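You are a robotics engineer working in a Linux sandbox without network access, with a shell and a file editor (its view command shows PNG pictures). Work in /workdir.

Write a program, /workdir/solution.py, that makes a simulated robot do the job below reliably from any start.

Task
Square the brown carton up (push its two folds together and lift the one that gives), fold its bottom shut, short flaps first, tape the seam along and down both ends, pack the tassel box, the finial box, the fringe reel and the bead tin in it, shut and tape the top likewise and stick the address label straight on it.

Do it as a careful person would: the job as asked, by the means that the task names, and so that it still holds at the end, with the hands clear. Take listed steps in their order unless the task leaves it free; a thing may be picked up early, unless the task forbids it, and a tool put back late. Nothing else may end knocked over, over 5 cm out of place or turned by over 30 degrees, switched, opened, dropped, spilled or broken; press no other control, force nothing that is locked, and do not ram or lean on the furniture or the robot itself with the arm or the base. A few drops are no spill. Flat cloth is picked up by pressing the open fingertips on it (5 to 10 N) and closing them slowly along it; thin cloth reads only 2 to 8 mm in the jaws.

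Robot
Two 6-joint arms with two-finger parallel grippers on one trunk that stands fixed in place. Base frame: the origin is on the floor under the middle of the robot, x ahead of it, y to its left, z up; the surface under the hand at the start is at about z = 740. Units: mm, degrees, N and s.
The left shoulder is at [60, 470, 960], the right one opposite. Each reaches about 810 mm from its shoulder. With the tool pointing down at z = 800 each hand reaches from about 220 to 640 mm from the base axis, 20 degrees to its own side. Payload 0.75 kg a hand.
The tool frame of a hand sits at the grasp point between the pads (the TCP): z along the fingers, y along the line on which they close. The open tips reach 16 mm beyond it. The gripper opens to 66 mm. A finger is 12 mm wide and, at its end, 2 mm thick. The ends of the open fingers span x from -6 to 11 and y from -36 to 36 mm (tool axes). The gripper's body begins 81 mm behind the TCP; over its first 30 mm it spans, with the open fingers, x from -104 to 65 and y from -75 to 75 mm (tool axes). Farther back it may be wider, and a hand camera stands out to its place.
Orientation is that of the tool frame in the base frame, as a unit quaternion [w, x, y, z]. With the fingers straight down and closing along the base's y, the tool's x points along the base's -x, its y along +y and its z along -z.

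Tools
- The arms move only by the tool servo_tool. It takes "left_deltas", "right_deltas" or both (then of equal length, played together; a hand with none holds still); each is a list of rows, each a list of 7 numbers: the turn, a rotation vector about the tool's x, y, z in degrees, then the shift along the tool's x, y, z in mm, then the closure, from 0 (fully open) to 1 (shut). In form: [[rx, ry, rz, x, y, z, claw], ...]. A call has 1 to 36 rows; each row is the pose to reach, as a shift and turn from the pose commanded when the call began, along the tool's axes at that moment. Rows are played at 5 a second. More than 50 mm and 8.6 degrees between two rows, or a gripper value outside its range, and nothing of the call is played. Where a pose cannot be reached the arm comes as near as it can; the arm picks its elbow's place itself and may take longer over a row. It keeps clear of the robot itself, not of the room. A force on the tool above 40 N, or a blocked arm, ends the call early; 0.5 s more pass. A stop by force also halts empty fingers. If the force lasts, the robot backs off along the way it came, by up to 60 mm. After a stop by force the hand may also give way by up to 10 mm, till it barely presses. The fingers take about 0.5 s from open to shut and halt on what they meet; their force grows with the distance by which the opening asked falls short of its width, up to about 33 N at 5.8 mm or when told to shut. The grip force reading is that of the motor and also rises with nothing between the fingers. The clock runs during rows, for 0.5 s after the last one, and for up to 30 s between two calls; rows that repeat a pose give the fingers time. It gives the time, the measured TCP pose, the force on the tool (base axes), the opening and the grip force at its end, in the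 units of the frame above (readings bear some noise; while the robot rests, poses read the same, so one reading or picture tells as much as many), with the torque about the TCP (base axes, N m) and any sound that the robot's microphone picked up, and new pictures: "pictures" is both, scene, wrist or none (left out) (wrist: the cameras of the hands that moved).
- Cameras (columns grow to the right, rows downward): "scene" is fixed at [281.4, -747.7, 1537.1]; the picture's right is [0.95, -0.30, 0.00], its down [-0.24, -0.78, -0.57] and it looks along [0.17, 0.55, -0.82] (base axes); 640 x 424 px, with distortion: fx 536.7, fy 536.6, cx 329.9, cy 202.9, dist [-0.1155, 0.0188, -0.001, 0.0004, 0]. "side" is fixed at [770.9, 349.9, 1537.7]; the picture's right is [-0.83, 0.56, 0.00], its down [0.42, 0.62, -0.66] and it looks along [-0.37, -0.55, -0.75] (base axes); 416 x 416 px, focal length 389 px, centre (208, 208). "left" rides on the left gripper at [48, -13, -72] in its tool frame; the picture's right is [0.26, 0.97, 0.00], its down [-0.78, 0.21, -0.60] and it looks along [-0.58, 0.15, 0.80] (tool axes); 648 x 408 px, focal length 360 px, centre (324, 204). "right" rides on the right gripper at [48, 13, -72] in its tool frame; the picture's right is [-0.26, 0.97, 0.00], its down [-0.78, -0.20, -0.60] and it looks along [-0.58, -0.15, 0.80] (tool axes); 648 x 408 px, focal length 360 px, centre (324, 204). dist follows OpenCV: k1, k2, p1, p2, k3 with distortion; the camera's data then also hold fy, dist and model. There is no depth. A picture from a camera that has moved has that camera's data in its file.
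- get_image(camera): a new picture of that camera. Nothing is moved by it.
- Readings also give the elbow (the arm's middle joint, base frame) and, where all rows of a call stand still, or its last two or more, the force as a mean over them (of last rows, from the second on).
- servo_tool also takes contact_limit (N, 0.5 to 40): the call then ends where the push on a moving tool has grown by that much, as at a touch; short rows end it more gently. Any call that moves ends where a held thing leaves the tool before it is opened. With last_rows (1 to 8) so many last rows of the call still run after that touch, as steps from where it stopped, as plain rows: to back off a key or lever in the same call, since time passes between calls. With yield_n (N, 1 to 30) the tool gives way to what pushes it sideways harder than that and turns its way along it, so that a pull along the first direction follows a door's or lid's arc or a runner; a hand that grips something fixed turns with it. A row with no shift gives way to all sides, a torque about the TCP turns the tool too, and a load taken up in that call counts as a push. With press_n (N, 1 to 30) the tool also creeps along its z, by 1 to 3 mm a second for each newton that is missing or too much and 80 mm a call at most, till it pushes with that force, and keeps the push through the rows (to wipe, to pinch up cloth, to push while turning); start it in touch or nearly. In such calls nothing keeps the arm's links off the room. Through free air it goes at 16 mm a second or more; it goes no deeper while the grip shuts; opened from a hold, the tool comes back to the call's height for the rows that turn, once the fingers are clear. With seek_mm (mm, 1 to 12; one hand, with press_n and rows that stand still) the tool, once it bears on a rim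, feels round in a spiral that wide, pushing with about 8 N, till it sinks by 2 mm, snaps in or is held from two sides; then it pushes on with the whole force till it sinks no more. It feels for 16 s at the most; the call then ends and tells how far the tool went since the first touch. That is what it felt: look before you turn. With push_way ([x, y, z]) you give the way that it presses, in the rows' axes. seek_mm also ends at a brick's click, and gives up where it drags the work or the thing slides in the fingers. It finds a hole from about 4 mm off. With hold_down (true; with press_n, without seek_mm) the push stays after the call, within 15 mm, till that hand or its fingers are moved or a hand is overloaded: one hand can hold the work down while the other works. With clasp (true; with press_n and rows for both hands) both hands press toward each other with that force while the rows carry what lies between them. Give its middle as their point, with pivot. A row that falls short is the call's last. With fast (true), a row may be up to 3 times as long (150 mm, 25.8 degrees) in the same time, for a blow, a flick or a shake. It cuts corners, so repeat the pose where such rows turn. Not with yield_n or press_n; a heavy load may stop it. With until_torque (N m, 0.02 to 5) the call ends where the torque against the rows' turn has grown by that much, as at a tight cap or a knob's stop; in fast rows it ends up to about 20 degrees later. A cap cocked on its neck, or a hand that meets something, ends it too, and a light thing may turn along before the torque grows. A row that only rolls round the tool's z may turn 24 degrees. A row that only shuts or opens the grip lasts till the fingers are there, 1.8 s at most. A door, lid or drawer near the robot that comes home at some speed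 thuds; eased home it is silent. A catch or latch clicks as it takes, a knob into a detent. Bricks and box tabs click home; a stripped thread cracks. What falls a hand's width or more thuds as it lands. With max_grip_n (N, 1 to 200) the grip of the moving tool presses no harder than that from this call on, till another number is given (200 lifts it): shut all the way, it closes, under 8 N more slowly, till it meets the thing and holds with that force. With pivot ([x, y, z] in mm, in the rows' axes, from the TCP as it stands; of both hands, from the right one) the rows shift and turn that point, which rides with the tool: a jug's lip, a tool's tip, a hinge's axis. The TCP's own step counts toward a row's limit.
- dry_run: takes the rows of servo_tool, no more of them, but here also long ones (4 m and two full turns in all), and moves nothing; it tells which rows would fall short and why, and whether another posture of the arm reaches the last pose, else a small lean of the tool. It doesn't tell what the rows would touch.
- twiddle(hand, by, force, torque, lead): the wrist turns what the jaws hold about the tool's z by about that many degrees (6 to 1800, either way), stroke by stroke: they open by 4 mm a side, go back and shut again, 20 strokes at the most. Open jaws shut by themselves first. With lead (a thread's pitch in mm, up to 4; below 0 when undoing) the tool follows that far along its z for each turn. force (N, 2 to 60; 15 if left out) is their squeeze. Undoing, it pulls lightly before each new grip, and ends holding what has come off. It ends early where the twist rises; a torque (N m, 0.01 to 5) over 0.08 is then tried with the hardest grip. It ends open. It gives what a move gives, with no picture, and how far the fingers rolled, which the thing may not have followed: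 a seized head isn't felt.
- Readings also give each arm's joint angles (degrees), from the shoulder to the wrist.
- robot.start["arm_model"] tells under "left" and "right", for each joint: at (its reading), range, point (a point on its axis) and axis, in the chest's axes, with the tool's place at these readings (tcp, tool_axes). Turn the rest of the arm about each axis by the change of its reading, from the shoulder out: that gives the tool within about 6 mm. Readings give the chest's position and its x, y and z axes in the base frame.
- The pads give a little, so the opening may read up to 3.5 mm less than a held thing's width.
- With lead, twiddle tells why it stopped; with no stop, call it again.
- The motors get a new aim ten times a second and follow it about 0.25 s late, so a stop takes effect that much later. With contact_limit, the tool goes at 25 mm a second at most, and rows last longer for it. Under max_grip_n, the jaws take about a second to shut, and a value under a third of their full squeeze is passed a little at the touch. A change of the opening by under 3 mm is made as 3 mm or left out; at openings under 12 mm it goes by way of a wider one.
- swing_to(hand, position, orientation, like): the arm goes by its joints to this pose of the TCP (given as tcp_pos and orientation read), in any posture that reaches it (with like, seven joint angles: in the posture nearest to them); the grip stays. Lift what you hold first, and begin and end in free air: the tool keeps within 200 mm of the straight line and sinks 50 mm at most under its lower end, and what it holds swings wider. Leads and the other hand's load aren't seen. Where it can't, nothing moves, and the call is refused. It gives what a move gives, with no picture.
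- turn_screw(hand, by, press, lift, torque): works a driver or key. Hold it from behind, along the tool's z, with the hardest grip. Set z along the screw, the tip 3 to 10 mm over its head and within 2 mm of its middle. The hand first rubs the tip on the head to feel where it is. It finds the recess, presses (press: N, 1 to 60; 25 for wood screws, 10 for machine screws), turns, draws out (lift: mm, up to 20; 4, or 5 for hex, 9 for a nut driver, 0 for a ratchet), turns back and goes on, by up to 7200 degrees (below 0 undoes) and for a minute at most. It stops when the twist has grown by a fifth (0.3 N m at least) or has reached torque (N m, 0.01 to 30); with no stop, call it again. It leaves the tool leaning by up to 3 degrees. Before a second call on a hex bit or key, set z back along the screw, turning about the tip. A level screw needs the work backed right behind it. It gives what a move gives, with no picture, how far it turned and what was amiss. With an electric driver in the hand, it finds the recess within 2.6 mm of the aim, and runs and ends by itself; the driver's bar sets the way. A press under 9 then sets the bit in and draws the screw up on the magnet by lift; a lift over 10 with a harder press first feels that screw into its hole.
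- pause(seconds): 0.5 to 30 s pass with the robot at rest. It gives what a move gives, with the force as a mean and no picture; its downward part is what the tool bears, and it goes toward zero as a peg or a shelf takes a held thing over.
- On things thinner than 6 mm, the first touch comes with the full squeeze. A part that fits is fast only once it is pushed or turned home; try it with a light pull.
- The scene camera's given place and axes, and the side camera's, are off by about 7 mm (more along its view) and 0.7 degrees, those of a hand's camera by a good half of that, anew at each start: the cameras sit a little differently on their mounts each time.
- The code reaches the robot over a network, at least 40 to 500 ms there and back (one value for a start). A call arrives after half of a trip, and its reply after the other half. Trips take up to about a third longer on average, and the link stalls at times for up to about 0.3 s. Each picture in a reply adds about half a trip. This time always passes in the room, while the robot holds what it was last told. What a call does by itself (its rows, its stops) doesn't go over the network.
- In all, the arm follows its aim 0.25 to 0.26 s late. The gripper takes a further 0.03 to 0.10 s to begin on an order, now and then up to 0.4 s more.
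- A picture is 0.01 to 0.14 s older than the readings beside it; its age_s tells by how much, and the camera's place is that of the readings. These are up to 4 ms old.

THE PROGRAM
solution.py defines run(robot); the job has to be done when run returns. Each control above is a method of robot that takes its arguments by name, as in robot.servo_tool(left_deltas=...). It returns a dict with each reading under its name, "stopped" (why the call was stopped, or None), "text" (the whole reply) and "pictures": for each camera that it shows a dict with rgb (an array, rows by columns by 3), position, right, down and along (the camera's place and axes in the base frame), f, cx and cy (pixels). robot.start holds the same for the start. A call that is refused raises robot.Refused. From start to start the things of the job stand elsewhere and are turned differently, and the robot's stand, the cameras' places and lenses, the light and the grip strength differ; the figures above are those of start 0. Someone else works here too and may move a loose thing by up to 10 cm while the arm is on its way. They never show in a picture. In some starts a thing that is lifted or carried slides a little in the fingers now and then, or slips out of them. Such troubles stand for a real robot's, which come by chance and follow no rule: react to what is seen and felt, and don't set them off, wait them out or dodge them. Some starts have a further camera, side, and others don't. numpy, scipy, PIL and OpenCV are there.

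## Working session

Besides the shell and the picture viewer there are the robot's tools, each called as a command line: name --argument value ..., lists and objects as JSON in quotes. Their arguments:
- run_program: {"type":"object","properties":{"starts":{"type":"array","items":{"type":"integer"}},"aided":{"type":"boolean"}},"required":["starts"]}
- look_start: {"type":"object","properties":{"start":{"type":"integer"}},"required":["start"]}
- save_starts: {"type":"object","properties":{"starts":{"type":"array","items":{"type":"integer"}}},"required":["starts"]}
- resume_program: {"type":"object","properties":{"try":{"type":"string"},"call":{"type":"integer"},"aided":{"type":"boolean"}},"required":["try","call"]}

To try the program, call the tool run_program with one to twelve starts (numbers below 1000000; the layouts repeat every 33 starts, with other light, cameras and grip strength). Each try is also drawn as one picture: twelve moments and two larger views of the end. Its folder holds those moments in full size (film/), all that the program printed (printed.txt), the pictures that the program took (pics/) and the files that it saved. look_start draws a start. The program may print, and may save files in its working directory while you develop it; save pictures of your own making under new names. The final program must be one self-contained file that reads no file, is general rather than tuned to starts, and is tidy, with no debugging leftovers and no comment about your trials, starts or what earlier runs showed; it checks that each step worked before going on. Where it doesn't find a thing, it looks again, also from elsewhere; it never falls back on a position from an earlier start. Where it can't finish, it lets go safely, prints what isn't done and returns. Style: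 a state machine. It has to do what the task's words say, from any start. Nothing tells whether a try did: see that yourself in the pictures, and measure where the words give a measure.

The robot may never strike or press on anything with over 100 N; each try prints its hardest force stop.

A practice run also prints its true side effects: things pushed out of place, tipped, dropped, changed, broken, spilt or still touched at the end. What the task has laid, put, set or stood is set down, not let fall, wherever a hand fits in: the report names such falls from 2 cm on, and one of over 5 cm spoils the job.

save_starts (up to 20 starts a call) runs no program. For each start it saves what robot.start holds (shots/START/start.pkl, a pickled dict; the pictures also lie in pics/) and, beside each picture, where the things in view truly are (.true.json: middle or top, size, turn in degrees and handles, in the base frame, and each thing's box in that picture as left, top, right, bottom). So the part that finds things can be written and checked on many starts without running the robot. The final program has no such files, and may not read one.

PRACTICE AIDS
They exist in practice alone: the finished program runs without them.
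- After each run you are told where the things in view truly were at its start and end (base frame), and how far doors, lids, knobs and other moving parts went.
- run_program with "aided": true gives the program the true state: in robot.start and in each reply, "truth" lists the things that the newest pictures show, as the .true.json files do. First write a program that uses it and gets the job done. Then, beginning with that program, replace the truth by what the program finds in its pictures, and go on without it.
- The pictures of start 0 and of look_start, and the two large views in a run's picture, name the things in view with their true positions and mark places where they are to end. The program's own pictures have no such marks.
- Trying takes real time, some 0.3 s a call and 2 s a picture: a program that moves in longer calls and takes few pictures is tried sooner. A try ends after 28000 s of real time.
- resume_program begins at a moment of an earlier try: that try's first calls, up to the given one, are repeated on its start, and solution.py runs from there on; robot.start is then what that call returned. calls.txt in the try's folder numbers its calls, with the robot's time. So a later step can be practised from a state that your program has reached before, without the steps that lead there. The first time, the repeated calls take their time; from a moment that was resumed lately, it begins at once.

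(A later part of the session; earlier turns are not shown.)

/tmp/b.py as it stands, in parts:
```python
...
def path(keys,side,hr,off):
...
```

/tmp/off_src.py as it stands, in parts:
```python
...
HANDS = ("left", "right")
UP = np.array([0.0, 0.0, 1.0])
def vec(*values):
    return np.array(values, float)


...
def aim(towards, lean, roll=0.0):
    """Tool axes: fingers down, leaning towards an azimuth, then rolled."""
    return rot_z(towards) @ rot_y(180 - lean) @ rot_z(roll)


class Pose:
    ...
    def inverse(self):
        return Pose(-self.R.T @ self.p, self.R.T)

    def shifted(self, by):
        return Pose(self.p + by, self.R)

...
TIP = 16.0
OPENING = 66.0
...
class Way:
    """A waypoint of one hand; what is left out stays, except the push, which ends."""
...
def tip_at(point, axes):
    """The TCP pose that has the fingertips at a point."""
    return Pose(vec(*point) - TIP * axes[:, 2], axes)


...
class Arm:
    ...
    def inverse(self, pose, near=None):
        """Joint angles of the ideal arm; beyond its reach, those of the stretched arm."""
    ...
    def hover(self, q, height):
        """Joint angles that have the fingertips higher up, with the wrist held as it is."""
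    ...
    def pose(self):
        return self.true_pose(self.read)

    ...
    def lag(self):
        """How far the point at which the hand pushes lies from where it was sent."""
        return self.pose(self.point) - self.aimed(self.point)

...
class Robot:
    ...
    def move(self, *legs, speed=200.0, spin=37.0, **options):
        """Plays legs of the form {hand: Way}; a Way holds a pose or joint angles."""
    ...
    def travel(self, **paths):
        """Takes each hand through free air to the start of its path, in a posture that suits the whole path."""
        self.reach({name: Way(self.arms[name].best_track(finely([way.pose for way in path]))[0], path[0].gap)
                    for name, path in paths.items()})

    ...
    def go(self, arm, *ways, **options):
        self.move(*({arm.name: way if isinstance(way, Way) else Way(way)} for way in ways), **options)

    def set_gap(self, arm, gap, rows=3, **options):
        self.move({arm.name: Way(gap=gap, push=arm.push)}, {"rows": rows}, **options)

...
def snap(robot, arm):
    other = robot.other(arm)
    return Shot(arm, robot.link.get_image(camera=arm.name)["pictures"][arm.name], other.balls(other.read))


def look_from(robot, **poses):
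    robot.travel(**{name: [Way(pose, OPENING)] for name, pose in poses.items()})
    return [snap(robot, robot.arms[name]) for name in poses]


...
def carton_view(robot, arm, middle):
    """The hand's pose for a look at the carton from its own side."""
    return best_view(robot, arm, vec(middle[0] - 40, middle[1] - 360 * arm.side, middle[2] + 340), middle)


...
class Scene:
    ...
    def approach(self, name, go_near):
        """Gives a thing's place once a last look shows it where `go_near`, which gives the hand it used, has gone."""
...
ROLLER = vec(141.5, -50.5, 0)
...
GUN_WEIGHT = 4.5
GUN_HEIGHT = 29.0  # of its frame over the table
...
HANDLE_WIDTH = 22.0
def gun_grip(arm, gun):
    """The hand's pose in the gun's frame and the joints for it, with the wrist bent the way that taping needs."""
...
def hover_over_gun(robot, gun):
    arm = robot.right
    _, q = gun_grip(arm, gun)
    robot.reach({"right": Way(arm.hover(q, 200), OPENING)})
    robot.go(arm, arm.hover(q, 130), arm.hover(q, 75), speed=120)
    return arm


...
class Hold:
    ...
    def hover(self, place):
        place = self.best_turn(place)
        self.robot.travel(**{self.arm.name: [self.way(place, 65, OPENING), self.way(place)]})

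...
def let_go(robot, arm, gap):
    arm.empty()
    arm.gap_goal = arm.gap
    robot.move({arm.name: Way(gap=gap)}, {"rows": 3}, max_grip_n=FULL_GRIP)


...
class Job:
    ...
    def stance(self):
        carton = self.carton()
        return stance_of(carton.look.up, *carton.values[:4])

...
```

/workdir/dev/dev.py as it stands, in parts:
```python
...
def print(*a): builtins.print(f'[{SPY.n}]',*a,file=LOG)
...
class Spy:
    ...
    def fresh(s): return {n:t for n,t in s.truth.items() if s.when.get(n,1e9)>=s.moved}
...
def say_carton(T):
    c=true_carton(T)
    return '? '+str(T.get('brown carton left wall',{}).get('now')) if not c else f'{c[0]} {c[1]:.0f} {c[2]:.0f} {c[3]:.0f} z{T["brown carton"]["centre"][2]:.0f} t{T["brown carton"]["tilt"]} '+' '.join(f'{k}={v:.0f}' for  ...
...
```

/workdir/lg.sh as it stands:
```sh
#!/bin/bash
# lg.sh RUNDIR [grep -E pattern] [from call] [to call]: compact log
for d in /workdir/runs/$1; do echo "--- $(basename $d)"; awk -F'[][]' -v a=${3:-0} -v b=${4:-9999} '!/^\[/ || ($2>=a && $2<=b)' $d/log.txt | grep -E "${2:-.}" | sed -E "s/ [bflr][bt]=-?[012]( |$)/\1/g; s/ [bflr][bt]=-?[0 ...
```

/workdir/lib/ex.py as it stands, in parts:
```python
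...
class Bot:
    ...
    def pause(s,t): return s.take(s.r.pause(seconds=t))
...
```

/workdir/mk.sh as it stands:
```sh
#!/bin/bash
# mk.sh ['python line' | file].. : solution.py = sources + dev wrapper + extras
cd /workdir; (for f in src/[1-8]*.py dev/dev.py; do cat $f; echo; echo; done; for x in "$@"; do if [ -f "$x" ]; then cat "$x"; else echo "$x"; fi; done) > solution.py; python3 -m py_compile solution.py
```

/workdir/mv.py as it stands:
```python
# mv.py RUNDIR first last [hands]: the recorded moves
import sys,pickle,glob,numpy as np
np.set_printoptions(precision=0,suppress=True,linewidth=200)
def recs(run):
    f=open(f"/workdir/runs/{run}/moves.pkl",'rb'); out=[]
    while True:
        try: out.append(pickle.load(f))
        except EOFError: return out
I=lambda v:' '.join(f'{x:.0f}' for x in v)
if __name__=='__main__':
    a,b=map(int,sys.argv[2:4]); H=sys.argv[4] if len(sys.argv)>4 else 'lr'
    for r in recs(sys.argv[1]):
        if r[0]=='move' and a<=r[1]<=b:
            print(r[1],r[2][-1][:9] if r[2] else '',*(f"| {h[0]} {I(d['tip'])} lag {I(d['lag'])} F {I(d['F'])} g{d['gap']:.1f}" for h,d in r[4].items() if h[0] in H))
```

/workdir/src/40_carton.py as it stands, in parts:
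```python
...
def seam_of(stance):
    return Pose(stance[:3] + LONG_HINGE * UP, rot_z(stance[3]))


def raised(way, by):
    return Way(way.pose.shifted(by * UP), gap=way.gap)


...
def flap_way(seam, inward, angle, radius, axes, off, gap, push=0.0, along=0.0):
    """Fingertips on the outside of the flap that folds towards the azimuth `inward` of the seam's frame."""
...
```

```bash
cd /workdir && cat src/60_goods.py; ./lg.sh 063_start0 '^[^=]*$' 236 | head -40
```

```text
# ---------------------------------------------------------------- the goods

GENTLE_GRIP, FULL_GRIP = 12, 200
HOLD_DEPTH = 25.0  # how far the fingertips reach down a good's sides
HOLD_LEAN = 15.0
FLOOR = TABLE + 2 * CARD


def good_way(name, place, above=0.0, gap=None, lean=HOLD_LEAN):
    return Way(place @ tip_at((0, 0, GOODS[name][2] - HOLD_DEPTH + above), aim(0, lean)), gap=gap)


class Hold:
    """A good in one hand's fingers, which lean along it."""

    def __init__(self, robot, name, arm, lean):
        self.robot, self.name, self.arm, self.lean = robot, name, arm, lean

    def way(self, place, above=0.0, gap=None):
        return good_way(self.name, place, above, gap, self.lean)

    def turns(self, place):
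        """The good's place, turned in each way in which the hand can take it."""
        length, width, _ = GOODS[self.name]
        return [place @ Pose((0, 0, 0), rot_z(angle)) for angle in range(0, 360, 180 if length > width else 15)]

    def ease(self, place):
        """Over 0 if the joints have room and the hand is clear of the neighbours."""
        arm = self.arm
        track = max(arm.postures([self.way(place, above).pose for above in (0, 65)]), key=lambda track: track[0][4])
        free = self.robot.clearance(arm, track[0], leave_out=(self.name, "table"))
        return min(arm.track_room(track) - 5, np.abs(track[:, 4]).min() - 5, free, 15)

    def best_turn(self, place):
        outward = azimuth(place.p - self.arm.shoulder)
        return max(self.turns(place), key=lambda turned: self.ease(turned) - abs(wrap(turned.yaw - outward)) / 30)

    def hover(self, place):
        place = self.best_turn(place)
        self.robot.travel(**{self.arm.name: [self.way(place, 65, OPENING), self.way(place)]})

    def pick(self, place):
        """Takes the good from under the hand and lifts it a little."""
        robot, arm = self.robot, self.arm
        length, width, height = GOODS[self.name]
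        place = min(self.turns(place), key=lambda turned: self.way(turned).pose.apart(arm.aimed)[1])
        robot.go(arm, self.way(place, 40), self.way(place), speed=70)
        robot.move({arm.name: Way(gap=0)}, {"rows": 5}, max_grip_n=GENTLE_GRIP)
        if not -11 < arm.gap - width < 4:
            let_go(robot, arm, OPENING)
            raise Trouble(f"the {self.name} is not between the fingers")
        arm.held = arm.gap
        arm.carried = np.array([(x, 0, TIP - HOLD_DEPTH + height / 2, width * 0.6) for x in (-length / 4, length / 4)])
        robot.go(arm, self.way(place, 60), speed=100)

    def put(self, place):
        """Sets the good down, unless something is felt in the way; tells which."""
        robot, arm, place = self.robot, self.arm, self.best_turn(place)
        robot.travel(**{arm.name: [self.way(place, 55), self.way(place)]})
        robot.move({arm.name: self.way(place, 16)}, {"rows": 1}, speed=60)
        free = arm.lag[2] < 9
        if free:
            robot.go(arm, self.way(place, -2), speed=30)
            let_go(robot, arm, OPENING)
        robot.go(arm, self.way(place, 65), speed=100)
        return free

    @property
    def fit_to_stow(self):
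        return self.arm is self.robot.left and self.lean == HOLD_LEAN


def hold_for(robot, name, place):
    """The hold that a good is stowed in, or else one that reaches it."""
    holds = [Hold(robot, name, arm, lean) for arm in (robot.left, robot.right) for lean in (HOLD_LEAN, 25, 35)]
    return max(holds, key=lambda hold: min(hold.ease(hold.best_turn(place)), 0))


def let_go(robot, arm, gap):
    arm.empty()
    arm.gap_goal = arm.gap
    robot.move({arm.name: Way(gap=gap)}, {"rows": 3}, max_grip_n=FULL_GRIP)


def shove(robot, floor, side, width):
    """Pushes a box from the middle to a long wall with the back of an opening finger; the hand keeps to the middle."""
    def way(across, height, gap):
        axes = rot_x(side * np.degrees(np.arctan2(across, 112))) @ aim(0, HOLD_LEAN)
        return Way(floor @ tip_at((0, side * across, height), axes), gap=gap)

    start, end = -1 - width / 2, WIDTH / 2 - width - 34
    robot.go(robot.left, way(0, 50, None), way(start, 50, 0), way(start, 12, 0), speed=65)
    robot.move({"left": way(end, 12, 52), "rows": 10}, {"rows": 1}, {"left": way(0, 50, 40), "speed": 70})


def stow(robot, name, stance):
    """Sets the good that is held into the carton.

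    The boxes go along the long walls and the round goods on one another between them,
    which leaves the short flaps room to be bent down inside.
    """
    arm = robot.left
    floor = Pose((*stance[:2], FLOOR), rot_z(stance[3] + 180))
    side = {"tassel box": 1, "finial box": -1}.get(name, 0)
    level = {"fringe reel": -CARD, "bead tin": GOODS["fringe reel"][2] - CARD}.get(name, 0)
    place = floor @ Pose((0, 5 * side if side else -1.5, level))
    column = [good_way(name, place, above, lean=HOLD_LEAN + above * 0.07) for above in np.linspace(215 - level, 12, 5)]
    try:
        robot.travel(left=column)
        robot.go(arm, *column[1:], speed=90)
        robot.go(arm, good_way(name, place, -2), speed=30)
        let_go(robot, arm, arm.gap + 12)
    except Slip:
        if (np.abs(floor.inverse()(arm.pose.p)[:2]) > (80, 55)).any():
            raise
        let_go(robot, arm, 40)
        robot.go(arm, *(way for way in column[:-1] if way.pose.p[2] < arm.pose.p[2]), column[-2], speed=90)
    if side:
        shove(robot, floor, side, GOODS[name][1])
    robot.go(arm, *(Way(way.pose) for way in column[-2::-1]), speed=120)
--- 063_start0
241 see tassel box 511.9 179.8 -29.3 off -4.4 1.2 0.4 
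258 see finial box 314.6 175.6 -45.1 off -2.7 -1. -0.3 
275 see fringe reel 373.7 250.8 -30. off -2.7 -0.8 -30.2 
275 VISION FAIL fringe reel 377. 248. 0.
282 ! stow "left hand out of reach approached as far as the arm can: row 1 row 1: the arm cant take that pose from this posture; short by 0.0 mm and 3
290 see bead tin 413.4 171.3 0. off -1.9 -0.3 -0.2 
297 ! stow "left hand out of reach approached as far as the arm can: row 1 row 1: the arm cant take that pose from this posture; short by 0.0 mm and 4
306 ! fold_short_flaps stopped in row 18 left hand: the force on the tool passed its limit at 40 N the readings are from after the stop; 
308 fold_short: stopped in row 18 left hand: the force on the tool passed its limit at 40 N the readings are from after the stop; 
316 VISION FAIL carton 398.2 -131.2 125. 90. -1.4 21.2 -0.4 21.2
335 fold_short_flaps True
355 fold_short_flaps True
375 fold_short_flaps True
378 Not done: the job from the step fold_short at the cartons top on cannot fold the short flaps.
```

```bash
cd /workdir && cat > dev/a2.py <<'EOF'
# goods in the carton's frame at each snap
import sys,pickle,numpy as np
sys.path.insert(0,'.')
from mv import recs
G=("tassel box","finial box","fringe reel","bead tin")
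for run in sys.argv[1:]:
    last={}
    for r in recs(run):
        if r[0]=='shot':
            T=r[-1]; I=T.get('brown carton inside')
            if I and I['top'][2]<760:
                a=np.radians(I['yaw']+180); e=np.array([np.cos(a),np.sin(a)]); n=np.array([-e[1],e[0]]); s=''
                for g in G:
                    if g in T:
                        d=np.array(T[g]['centre'][:2])-I['top'][:2]
                        if abs(d@e)<130 and abs(d@n)<95:
                            v=np.array([d@e,d@n,T[g]['centre'][2],(T[g]['yaw']-I['yaw']+90)%180-90 if 'box' in g else 0,T[g].get('tilt',0)])
                            if g not in last or np.abs(v-last[g]).max()>2.5: s+=f" {g[:6]} "+' '.join(f'{x:.0f}' for x in v)+';'; last[g]=v
                if s: print(run,r[1],s)
EOF
python3 dev/a2.py 063_start0 063_start1 063_start9 063_start20 062_start0
```

```text
063_start0 318  tassel -7 -56 762 -7 0; finial 2 23 763 2 3; fringe -3 -14 794 0 52; bead t 9 -66 804 0 88;
```

```bash
cd /workdir && cat > dev/a2.py <<'EOF'
# goods in the carton's frame at each snap
import sys,pickle,numpy as np
sys.path.insert(0,'.')
from mv import recs
G=("tassel box","finial box","fringe reel","bead tin")
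for run in sys.argv[1:]:
    last={}
    for r in recs(run):
        if r[0]=='shot':
            T=r[-1]; I=T.get('brown carton')
            if I and abs(I['centre'][2]-792)<3:
                a=np.radians(I['yaw']+180); e=np.array([np.cos(a),np.sin(a)]); n=np.array([-e[1],e[0]]); s=''
                for g in G:
                    if g in T:
                        d=np.array(T[g]['centre'][:2])-I['centre'][:2]-86.75*n
                        if abs(d@e)<130 and abs(d@n)<95:
                            v=np.array([d@e,d@n,T[g]['centre'][2],(T[g]['yaw']-I['yaw']+90)%180-90 if 'box' in g else 0,T[g].get('tilt',0)])
                            if g not in last or np.abs(v-last[g]).max()>3.5: s+=f" {g[:6]} "+' '.join(f'{x:.0f}' for x in v)+';'; last[g]=v
                if s: print(run,r[1],s)
EOF
python3 dev/a2.py 063_start0 063_start1 063_start9 063_start20 062_start0; grep -A1 'stow.*out of reach' runs/063_start0/log.txt | cut -c1-250; python3 mv.py 063_start0 259 306 l | grep -E 'stow|fold|pick'
```

```text
063_start0 255  tassel -8 -54 762 -7 0;
063_start0 272  finial 1 23 763 3 3;
063_start0 287  fringe -3 4 800 0 3;
063_start0 302  bead t -4 5 836 0 3;
063_start0 315  fringe -3 -14 794 0 52; bead t 9 -66 804 0 88;
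063_start0 328  bead t 4 -66 804 0 88;
063_start0 337  finial 1 28 763 3 3; fringe 23 -11 788 0 49;
063_start0 357  fringe 28 -11 787 0 48; bead t 8 -67 804 0 88;
063_start0 377  fringe 31 -11 787 0 47; bead t 12 -67 804 0 88;
063_start1 312  tassel -1 -53 762 -8 0;
063_start1 329  tassel -2 -60 762 0 0; finial 0 57 763 2 3;
063_start1 344  tassel -2 -55 762 0 0; fringe -2 0 763 0 0;
063_start1 359  bead t 4 1 799 0 0;
063_start9 269  tassel -0 -52 762 -7 0;
063_start9 286  tassel -2 -58 762 -4 0; finial 4 35 763 1 3;
063_start9 301  fringe 6 -9 787 0 44;
063_start9 320  tassel -4 -62 762 0 0; fringe 4 -12 785 0 36;
063_start20 315  tassel -1 -55 762 -5 0;
063_start20 332  finial 1 21 763 2 3;
063_start20 347  fringe -1 4 800 0 3;
063_start20 373  bead t 0 4 836 0 3;
062_start0 245  tassel -6 -53 762 -7 0;
062_start0 289  tassel -7 -56 762 -6 0; fringe -2 4 763 0 0;
062_start0 306  bead t 2 6 799 0 0;
062_start0 359  bead t -2 7 799 0 0;
[282]    ! ['stow'] ["left hand out of reach, approached as far as the arm can: row 1 (row 1: the arm can't take that pose from this posture; short by 0.0 mm and 3.0 degree"]
[285]    after stow: top 367 -83 123 z792 t90 bb=90 bt=-0 fb=90 ft=-1 lb=90 lt=1 lw=92 rt=-0
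--
[297]    ! ['stow'] ["left hand out of reach, approached as far as the arm can: row 1 (row 1: the arm can't take that pose from this posture; short by 0.0 mm and 4.0 degree"]
[300]    after stow: top 370 -88 123 z792 t90 bb=90 bt=-0 ft=-1 lb=90 lt=0 lw=92 rb=90 rt=-0
259 pick | l 314 176 750 lag -1 1 0 F 2 -1 3 g66.0
260 pick | l 313 177 749 lag -2 1 -1 F -1 2 4 g44.5
261 pick | l 312 177 805 lag -2 1 -5 F -1 0 -8 g44.5
262 stow | l 357 -69 968 lag -0 3 -4 F -8 14 -5 g44.5
263 stow | l 355 -71 765 lag -2 1 -4 F -10 16 1 g44.5
264 stow | l 356 -73 758 lag -1 -1 3 F -10 16 5 g44.5
265 stow | l 356 -74 756 lag -1 -2 1 F -9 14 3 g56.4
266 stow | l 384 -61 782 lag 3 -5 23 F -4 9 19 g0.0
267 stow | l 361 -69 792 lag -1 -0 -5 F 5 -6 -5 g40.5
268 stow | l 359 -72 969 lag 2 -0 -3 F 0 -0 -6 g40.5
276 pick | l 374 251 752 lag 0 -0 -1 F 2 -0 4 g63.6
277 pick | l 374 252 751 lag -0 1 -2 F 0 2 4 g48.1
278 pick | l 374 252 811 lag -0 1 -2 F -0 1 -7 g48.1
279 stow | l 359 -79 973 lag -2 -1 -2 F -9 15 -4 g48.1
280 stow | l 363 -83 787 lag 2 -5 18 F -9 14 12 g48.6
281 stow | l 366 -89 785 lag 5 -11 30 F -10 17 19 g47.9
282 stow | l 368 -88 786 lag 6 -11 31 F -7 13 -0 g59.8
283 stow | l 355 -67 971 lag -6 11 -4 F 1 -0 -6 g59.8
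291 pick | l 412 174 744 lag -1 2 -5 F -15 13 25 g65.8
292 pick | l 420 174 744 lag 7 3 -5 F -8 10 17 g50.0
293 pick | l 413 172 795 lag -1 1 -14 F 0 0 -8 g50.0
294 stow | l 354 -73 972 lag -10 8 1 F -4 8 -2 g50.0
295 stow | l 365 -85 821 lag 1 -4 18 F -9 16 10 g50.2
296 stow | l 369 -91 820 lag 5 -10 32 F -8 16 19 g50.2
297 stow | l 369 -91 820 lag 4 -9 31 F -4 6 -0 g62.1
298 stow | l 355 -63 974 lag -9 18 3 F 7 -13 -0 g62.1
304 fold_shor | l 271 64 947 lag -10 17 -17 F 2 -1 4 g20.1
305 fold_shor | l 284 47 869 lag -5 13 -20 F -4 5 5 g20.1
306 fold_shor | l 328 -24 839 lag 0 0 0 F 4 -6 2 g20.1
```

```bash
cd /workdir
cat > dev/x1.py <<'EOF'
def look_truth(side=False):
    SPY.get_image(camera='scene')
    if side and CFG.get('side'): SPY.get_image(camera='side')
    return SPY.fresh()
def gun_err(robot,grip,tag):
    T=look_truth(); g=T.get('red tape gun'); P=robot.right.pose@grip.inverse()
    if not g: return print(tag,'gun not in view')
    d=P.R.T@(vec(*g['centre'])-P.p)
    print(tag,'gun off (own axes)',d,'tilt',g.get('tilt'),'pred %.1f'%np.degrees(np.arccos(P.R[2,2])),'yaw',g['yaw'],'pred %.1f'%P.yaw,'gap %.1f'%robot.right.gap,'grip',SPY.last.get('right_grip_force'))
def exp_short(job):
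    robot=job.robot; seam=seam_of(job.stance()); limp=True
    def both(angle, off=None, push=1.0):
        lean = np.interp(angle, (0, 57, 90, 170), (92 if limp else 35, 35, 30, 1))
        gap = np.interp(angle, (60, 120), (60 if limp else 20, 20))
        off = np.interp(angle, (0, 60, 170), (0 if limp else 3, 3, 4)) if off is None else off
        push *= np.interp(angle, (0, 25), (0, 6))
        return {"left": flap_way(seam, 180, angle, 50, aim(180, lean), off, gap, push),
                "right": flap_way(seam, 0, angle, 50, aim(0, lean, 180), off, gap, push)}
    above = {name: raised(way, 75) for name, way in both(0, 35).items()}
    down = [both(angle) for angle in (*range(0, 166, 15), 170)]
    robot.travel(**{name: [above[name], *(leg[name] for leg in down)] for name in HANDS})
    robot.move(both(0, 20)); robot.move(*down[:3],speed=50,spin=20)
    for a,leg in list(zip(range(0,181,15),down))[3:]:
        robot.move(leg,speed=50,spin=20); T=look_truth(a>=90)
        print(a,say_carton(T),*(f'| {h[0]} tip {seam.inverse()(m.pose((0,0,TIP)))} lag {seam.R.T@m.lag} F {seam.R.T@m.force}' for h,m in robot.arms.items()))
    snap(robot,robot.left); snap(robot,robot.right)
def exp_gun(job):
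    global HANDLE_HOLD
    robot=job.robot; arm=robot.right
    for hold in [(-42,-17,-11),(-42,-17,-17),(-36,-17,-17),(-48,-17,-17)]:
        HANDLE_HOLD=hold
        gun=job.scene.approach("tape gun", lambda place: hover_over_gun(robot, place)); job.gun_home=job.gun_home or job.scene['tape gun']
        grip,q=gun_grip(arm,gun); print('HOLD',hold,'q',q)
        robot.go(arm, *(arm.hover(q, height) for height in (60, 25, 0)), speed=100); gun_err(robot,grip,'open')
        robot.set_gap(arm, 0, rows=5); gun_err(robot,grip,'shut'); snap(robot,arm)
        in_hand = grip.inverse()
        arm.held, arm.load, arm.point = HANDLE_WIDTH, (GUN_WEIGHT, in_hand((10, 0, 0))), in_hand(ROLLER)
        robot.go(arm, *(arm.hover(q, height) for height in (25, 60)), speed=120); gun_err(robot,grip,'lifted'); snap(robot,arm)
        SPY.pause(seconds=4); gun_err(robot,grip,'4 s'); snap(robot,arm)
        robot.go(arm, arm.hover(q, 25), speed=120); robot.go(arm, arm.hover(q, 0), speed=30); let_go(robot,arm,OPENING)
        robot.go(arm, *(arm.hover(q, height) for height in (25, 60)), speed=120)
def experiment(job):
    (exp_gun if job.robot.left.busy else exp_short)(job)
EOF
printf "063_start18 95\n063_start19 113\n" > dev/resume.txt; ./mk.sh dev/x1.py
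```

```text
(no output)
```

resume_program --try "063_start18" --call 95 --aided true

```text
start 18: the program ran to its end; ended at 218 s after 32 calls; force stops 0; side effects: order left bottom is still touched; order right bottom is still touched; picture: runs/064_start18/film.png
truly, at the start (base frame, mm): brown carton middle [435.0, -115.0, 742.0], turned -90.0 degrees; tassel box middle [305.0, 103.0, 755.0], turned 164.0 degrees; brown carton inside top [390.0, -115.0, 828.0], turned -90.0 degrees; finial box middle [437.0, 223.0, 757.0], turned -154.0 degrees; fringe reel middle [431.0, 52.0, 759.0], turned 13.0 degrees; bead tin middle [343.0, 252.0, 757.0], turned -142.0 degrees; address label middle [540.0, 130.0, 815.0], turned -90.0 degrees; brown carton front bottom flap middle [341.0, -115.0, 742.0], turned to 0.0 degrees (shut 90.0, open 0.0); brown carton left wall middle [435.0, -80.0, 749.0], turned to 2.0 degrees (shut 90.0, open 0.0); brown carton left bottom flap middle [345.0, -80.0, 749.0], turned to 0.0 degrees (shut 90.0, open 0.0); brown carton back wall middle [435.0, -285.0, 752.0], turned to 178.0 degrees (shut 90.0, open 0.0); brown carton back bottom flap middle [341.0, -285.0, 752.0], turned to 0.0 degrees (shut 90.0, open 0.0); brown carton left top flap middle [525.0, -80.0, 749.0], turned to 0.0 degrees (shut 90.0, open 0.0); brown carton front top flap middle [529.0, -115.0, 742.0], turned to 0.0 degrees (shut 90.0, open 0.0); brown carton back top flap middle [529.0, -285.0, 752.0], turned to 0.0 degrees (shut 90.0, open 0.0); label feeder middle [566.0, 130.0, 777.0], turned -90.0 degrees
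truly, at the end (base frame, mm): brown carton middle [291.0, -105.0, 876.0], turned -73.0 degrees; tassel box middle [409.0, 316.0, 755.0], turned 150.0 degrees; finial box middle [437.0, 223.0, 757.0], turned -154.0 degrees; fringe reel middle [530.0, 271.0, 759.0], turned 28.0 degrees; bead tin middle [343.0, 252.0, 757.0], turned -142.0 degrees; address label middle [540.0, 130.0, 815.0], turned -90.0 degrees; brown carton right bottom flap middle [404.0, -180.0, 883.0], turned to 158.9 degrees (shut 90.0, open 0.0); brown carton left bottom flap middle [341.0, 29.0, 881.0], turned to 167.2 degrees (shut 90.0, open 0.0); brown carton left wall middle [339.0, 38.0, 876.0], turned to 90.7 degrees (shut 90.0, open 0.0); brown carton right wall middle [409.0, -195.0, 876.0], turned to 90.8 degrees (shut 90.0, open 0.0); brown carton right top flap middle [408.0, -195.0, 787.0], turned to -0.0 degrees (shut 90.0, open 0.0); brown carton left top flap middle [339.0, 38.0, 787.0], turned to -0.0 degrees (shut 90.0, open 0.0); brown carton back wall middle [456.0, -52.0, 876.0], turned to 89.2 degrees (shut 90.0, open 0.0); brown carton front bottom flap middle [290.0, -105.0, 970.0], turned to -1.4 degrees (shut 90.0, open 0.0); brown carton back bottom flap middle [456.0, -52.0, 970.0], turned to 0.0 degrees (shut 90.0, open 0.0); brown carton front top flap middle [291.0, -105.0, 783.0], turned to 0.7 degrees (shut 90.0, open 0.0)
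truly, parts that move: brown carton front bottom flap turns from 90 (shut) to 0 (open) degrees: 0 at the start, -1.4 to 0.3 on the way, -1.4 at the end; brown carton left wall turns from 90 (shut) to 0 (open) degrees: 2 at the start, 2 to 135 on the way, 90.7 at the end; brown carton left bottom flap turns from 90 (shut) to 0 (open) degrees: 0 at the start, 0 to 167.2 on the way, 167.2 at the end; brown carton back wall turns from 90 (shut) to 0 (open) degrees: 178 at the start, 45 to 178 on the way, 89.2 at the end; brown carton back bottom flap turns from 90 (shut) to 0 (open) degrees: 0 at the start, 0 to 0 on the way, 0 at the end; brown carton left top flap turns from 90 (shut) to 0 (open) degrees: 0 at the start, 0 to 0 on the way, -0 at the end; brown carton front top flap turns from 90 (shut) to 0 (open) degrees: 0 at the start, 0 to 0.7 on the way, 0.7 at the end; brown carton back top flap turns from 90 (shut) to 0 (open) degrees: 0 at the start, 0 to 0.8 on the way, 0.8 at the end
```

resume_program --try "063_start19" --call 113 --aided true

```text
start 19: the program ran to its end; ended at 323 s after 72 calls; force stops 0; side effects: order back bottom is still touched; order front bottom is still touched; picture: runs/065_start19/film.png
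truly, at the start (base frame, mm): brown carton middle [414.0, -144.0, 742.0], turned -70.0 degrees; tassel box middle [308.0, 151.0, 755.0], turned 73.0 degrees; brown carton inside top [373.0, -159.0, 828.0], turned -70.0 degrees; finial box middle [297.0, 273.0, 757.0], turned 95.0 degrees; fringe reel middle [405.0, 111.0, 759.0], turned 97.0 degrees; bead tin middle [456.0, 207.0, 757.0], turned -106.0 degrees; address label middle [568.0, 132.0, 815.0], turned -107.0 degrees; brown carton left bottom flap middle [318.0, -141.0, 749.0], turned to 0.0 degrees (shut 90.0, open 0.0); brown carton front bottom flap middle [326.0, -176.0, 742.0], turned to 0.0 degrees (shut 90.0, open 0.0); brown carton left wall middle [402.0, -111.0, 749.0], turned to 2.0 degrees (shut 90.0, open 0.0); label feeder middle [593.0, 124.0, 777.0], turned -107.0 degrees; brown carton left top flap middle [487.0, -80.0, 749.0], turned to 0.0 degrees (shut 90.0, open 0.0); brown carton back bottom flap middle [384.0, -335.0, 752.0], turned to 0.0 degrees (shut 90.0, open 0.0); brown carton back wall middle [473.0, -303.0, 752.0], turned to 178.0 degrees (shut 90.0, open 0.0); brown carton front top flap middle [503.0, -111.0, 742.0], turned to 0.0 degrees (shut 90.0, open 0.0); brown carton back top flap middle [561.0, -271.0, 752.0], turned to 0.0 degrees (shut 90.0, open 0.0)
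truly, at the end (base frame, mm): brown carton middle [326.0, -238.0, 876.0], turned -47.0 degrees; tassel box middle [395.0, 287.0, 755.0], turned 150.0 degrees; finial box middle [297.0, 273.0, 757.0], turned 95.0 degrees; fringe reel middle [361.0, 198.0, 759.0], turned 156.0 degrees; bead tin middle [456.0, 207.0, 757.0], turned -106.0 degrees; address label middle [568.0, 132.0, 815.0], turned -107.0 degrees; brown carton left bottom flap middle [336.0, -118.0, 922.0], turned to 91.4 degrees (shut 90.0, open 0.0); brown carton back bottom flap middle [418.0, -145.0, 927.0], turned to 90.3 degrees (shut 90.0, open 0.0); brown carton left wall middle [305.0, -87.0, 876.0], turned to 92.0 degrees (shut 90.0, open 0.0); brown carton front bottom flap middle [358.0, -209.0, 927.0], turned to 90.3 degrees (shut 90.0, open 0.0); red tape gun middle [443.0, -527.0, 769.0], turned 4.0 degrees; brown carton left top flap middle [305.0, -87.0, 786.0], turned to -0.0 degrees (shut 90.0, open 0.0); brown carton front top flap middle [329.0, -235.0, 783.0], turned to 5.9 degrees (shut 90.0, open 0.0); label feeder middle [593.0, 124.0, 777.0], turned -107.0 degrees
truly, parts that move: brown carton left bottom flap turns from 90 (shut) to 0 (open) degrees: 0 at the start, 0 to 167.5 on the way, 91.4 at the end; brown carton front bottom flap turns from 90 (shut) to 0 (open) degrees: 0 at the start, -0.1 to 90.3 on the way, 90.3 at the end; brown carton left wall turns from 90 (shut) to 0 (open) degrees: 2 at the start, 2 to 135 on the way, 92 at the end; brown carton left top flap turns from 90 (shut) to 0 (open) degrees: 0 at the start, 0 to 0 on the way, -0 at the end; brown carton back bottom flap turns from 90 (shut) to 0 (open) degrees: 0 at the start, 0 to 90.3 on the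 way, 90.3 at the end; brown carton back wall turns from 90 (shut) to 0 (open) degrees: 178 at the start, 45 to 178 on the way, 88 at the end; brown carton front top flap turns from 90 (shut) to 0 (open) degrees: 0 at the start, 0 to 5.9 on the way, 5.9 at the end; brown carton back top flap turns from 90 (shut) to 0 (open) degrees: 0 at the start, -3 to 0.9 on the way, -3 at the end
```

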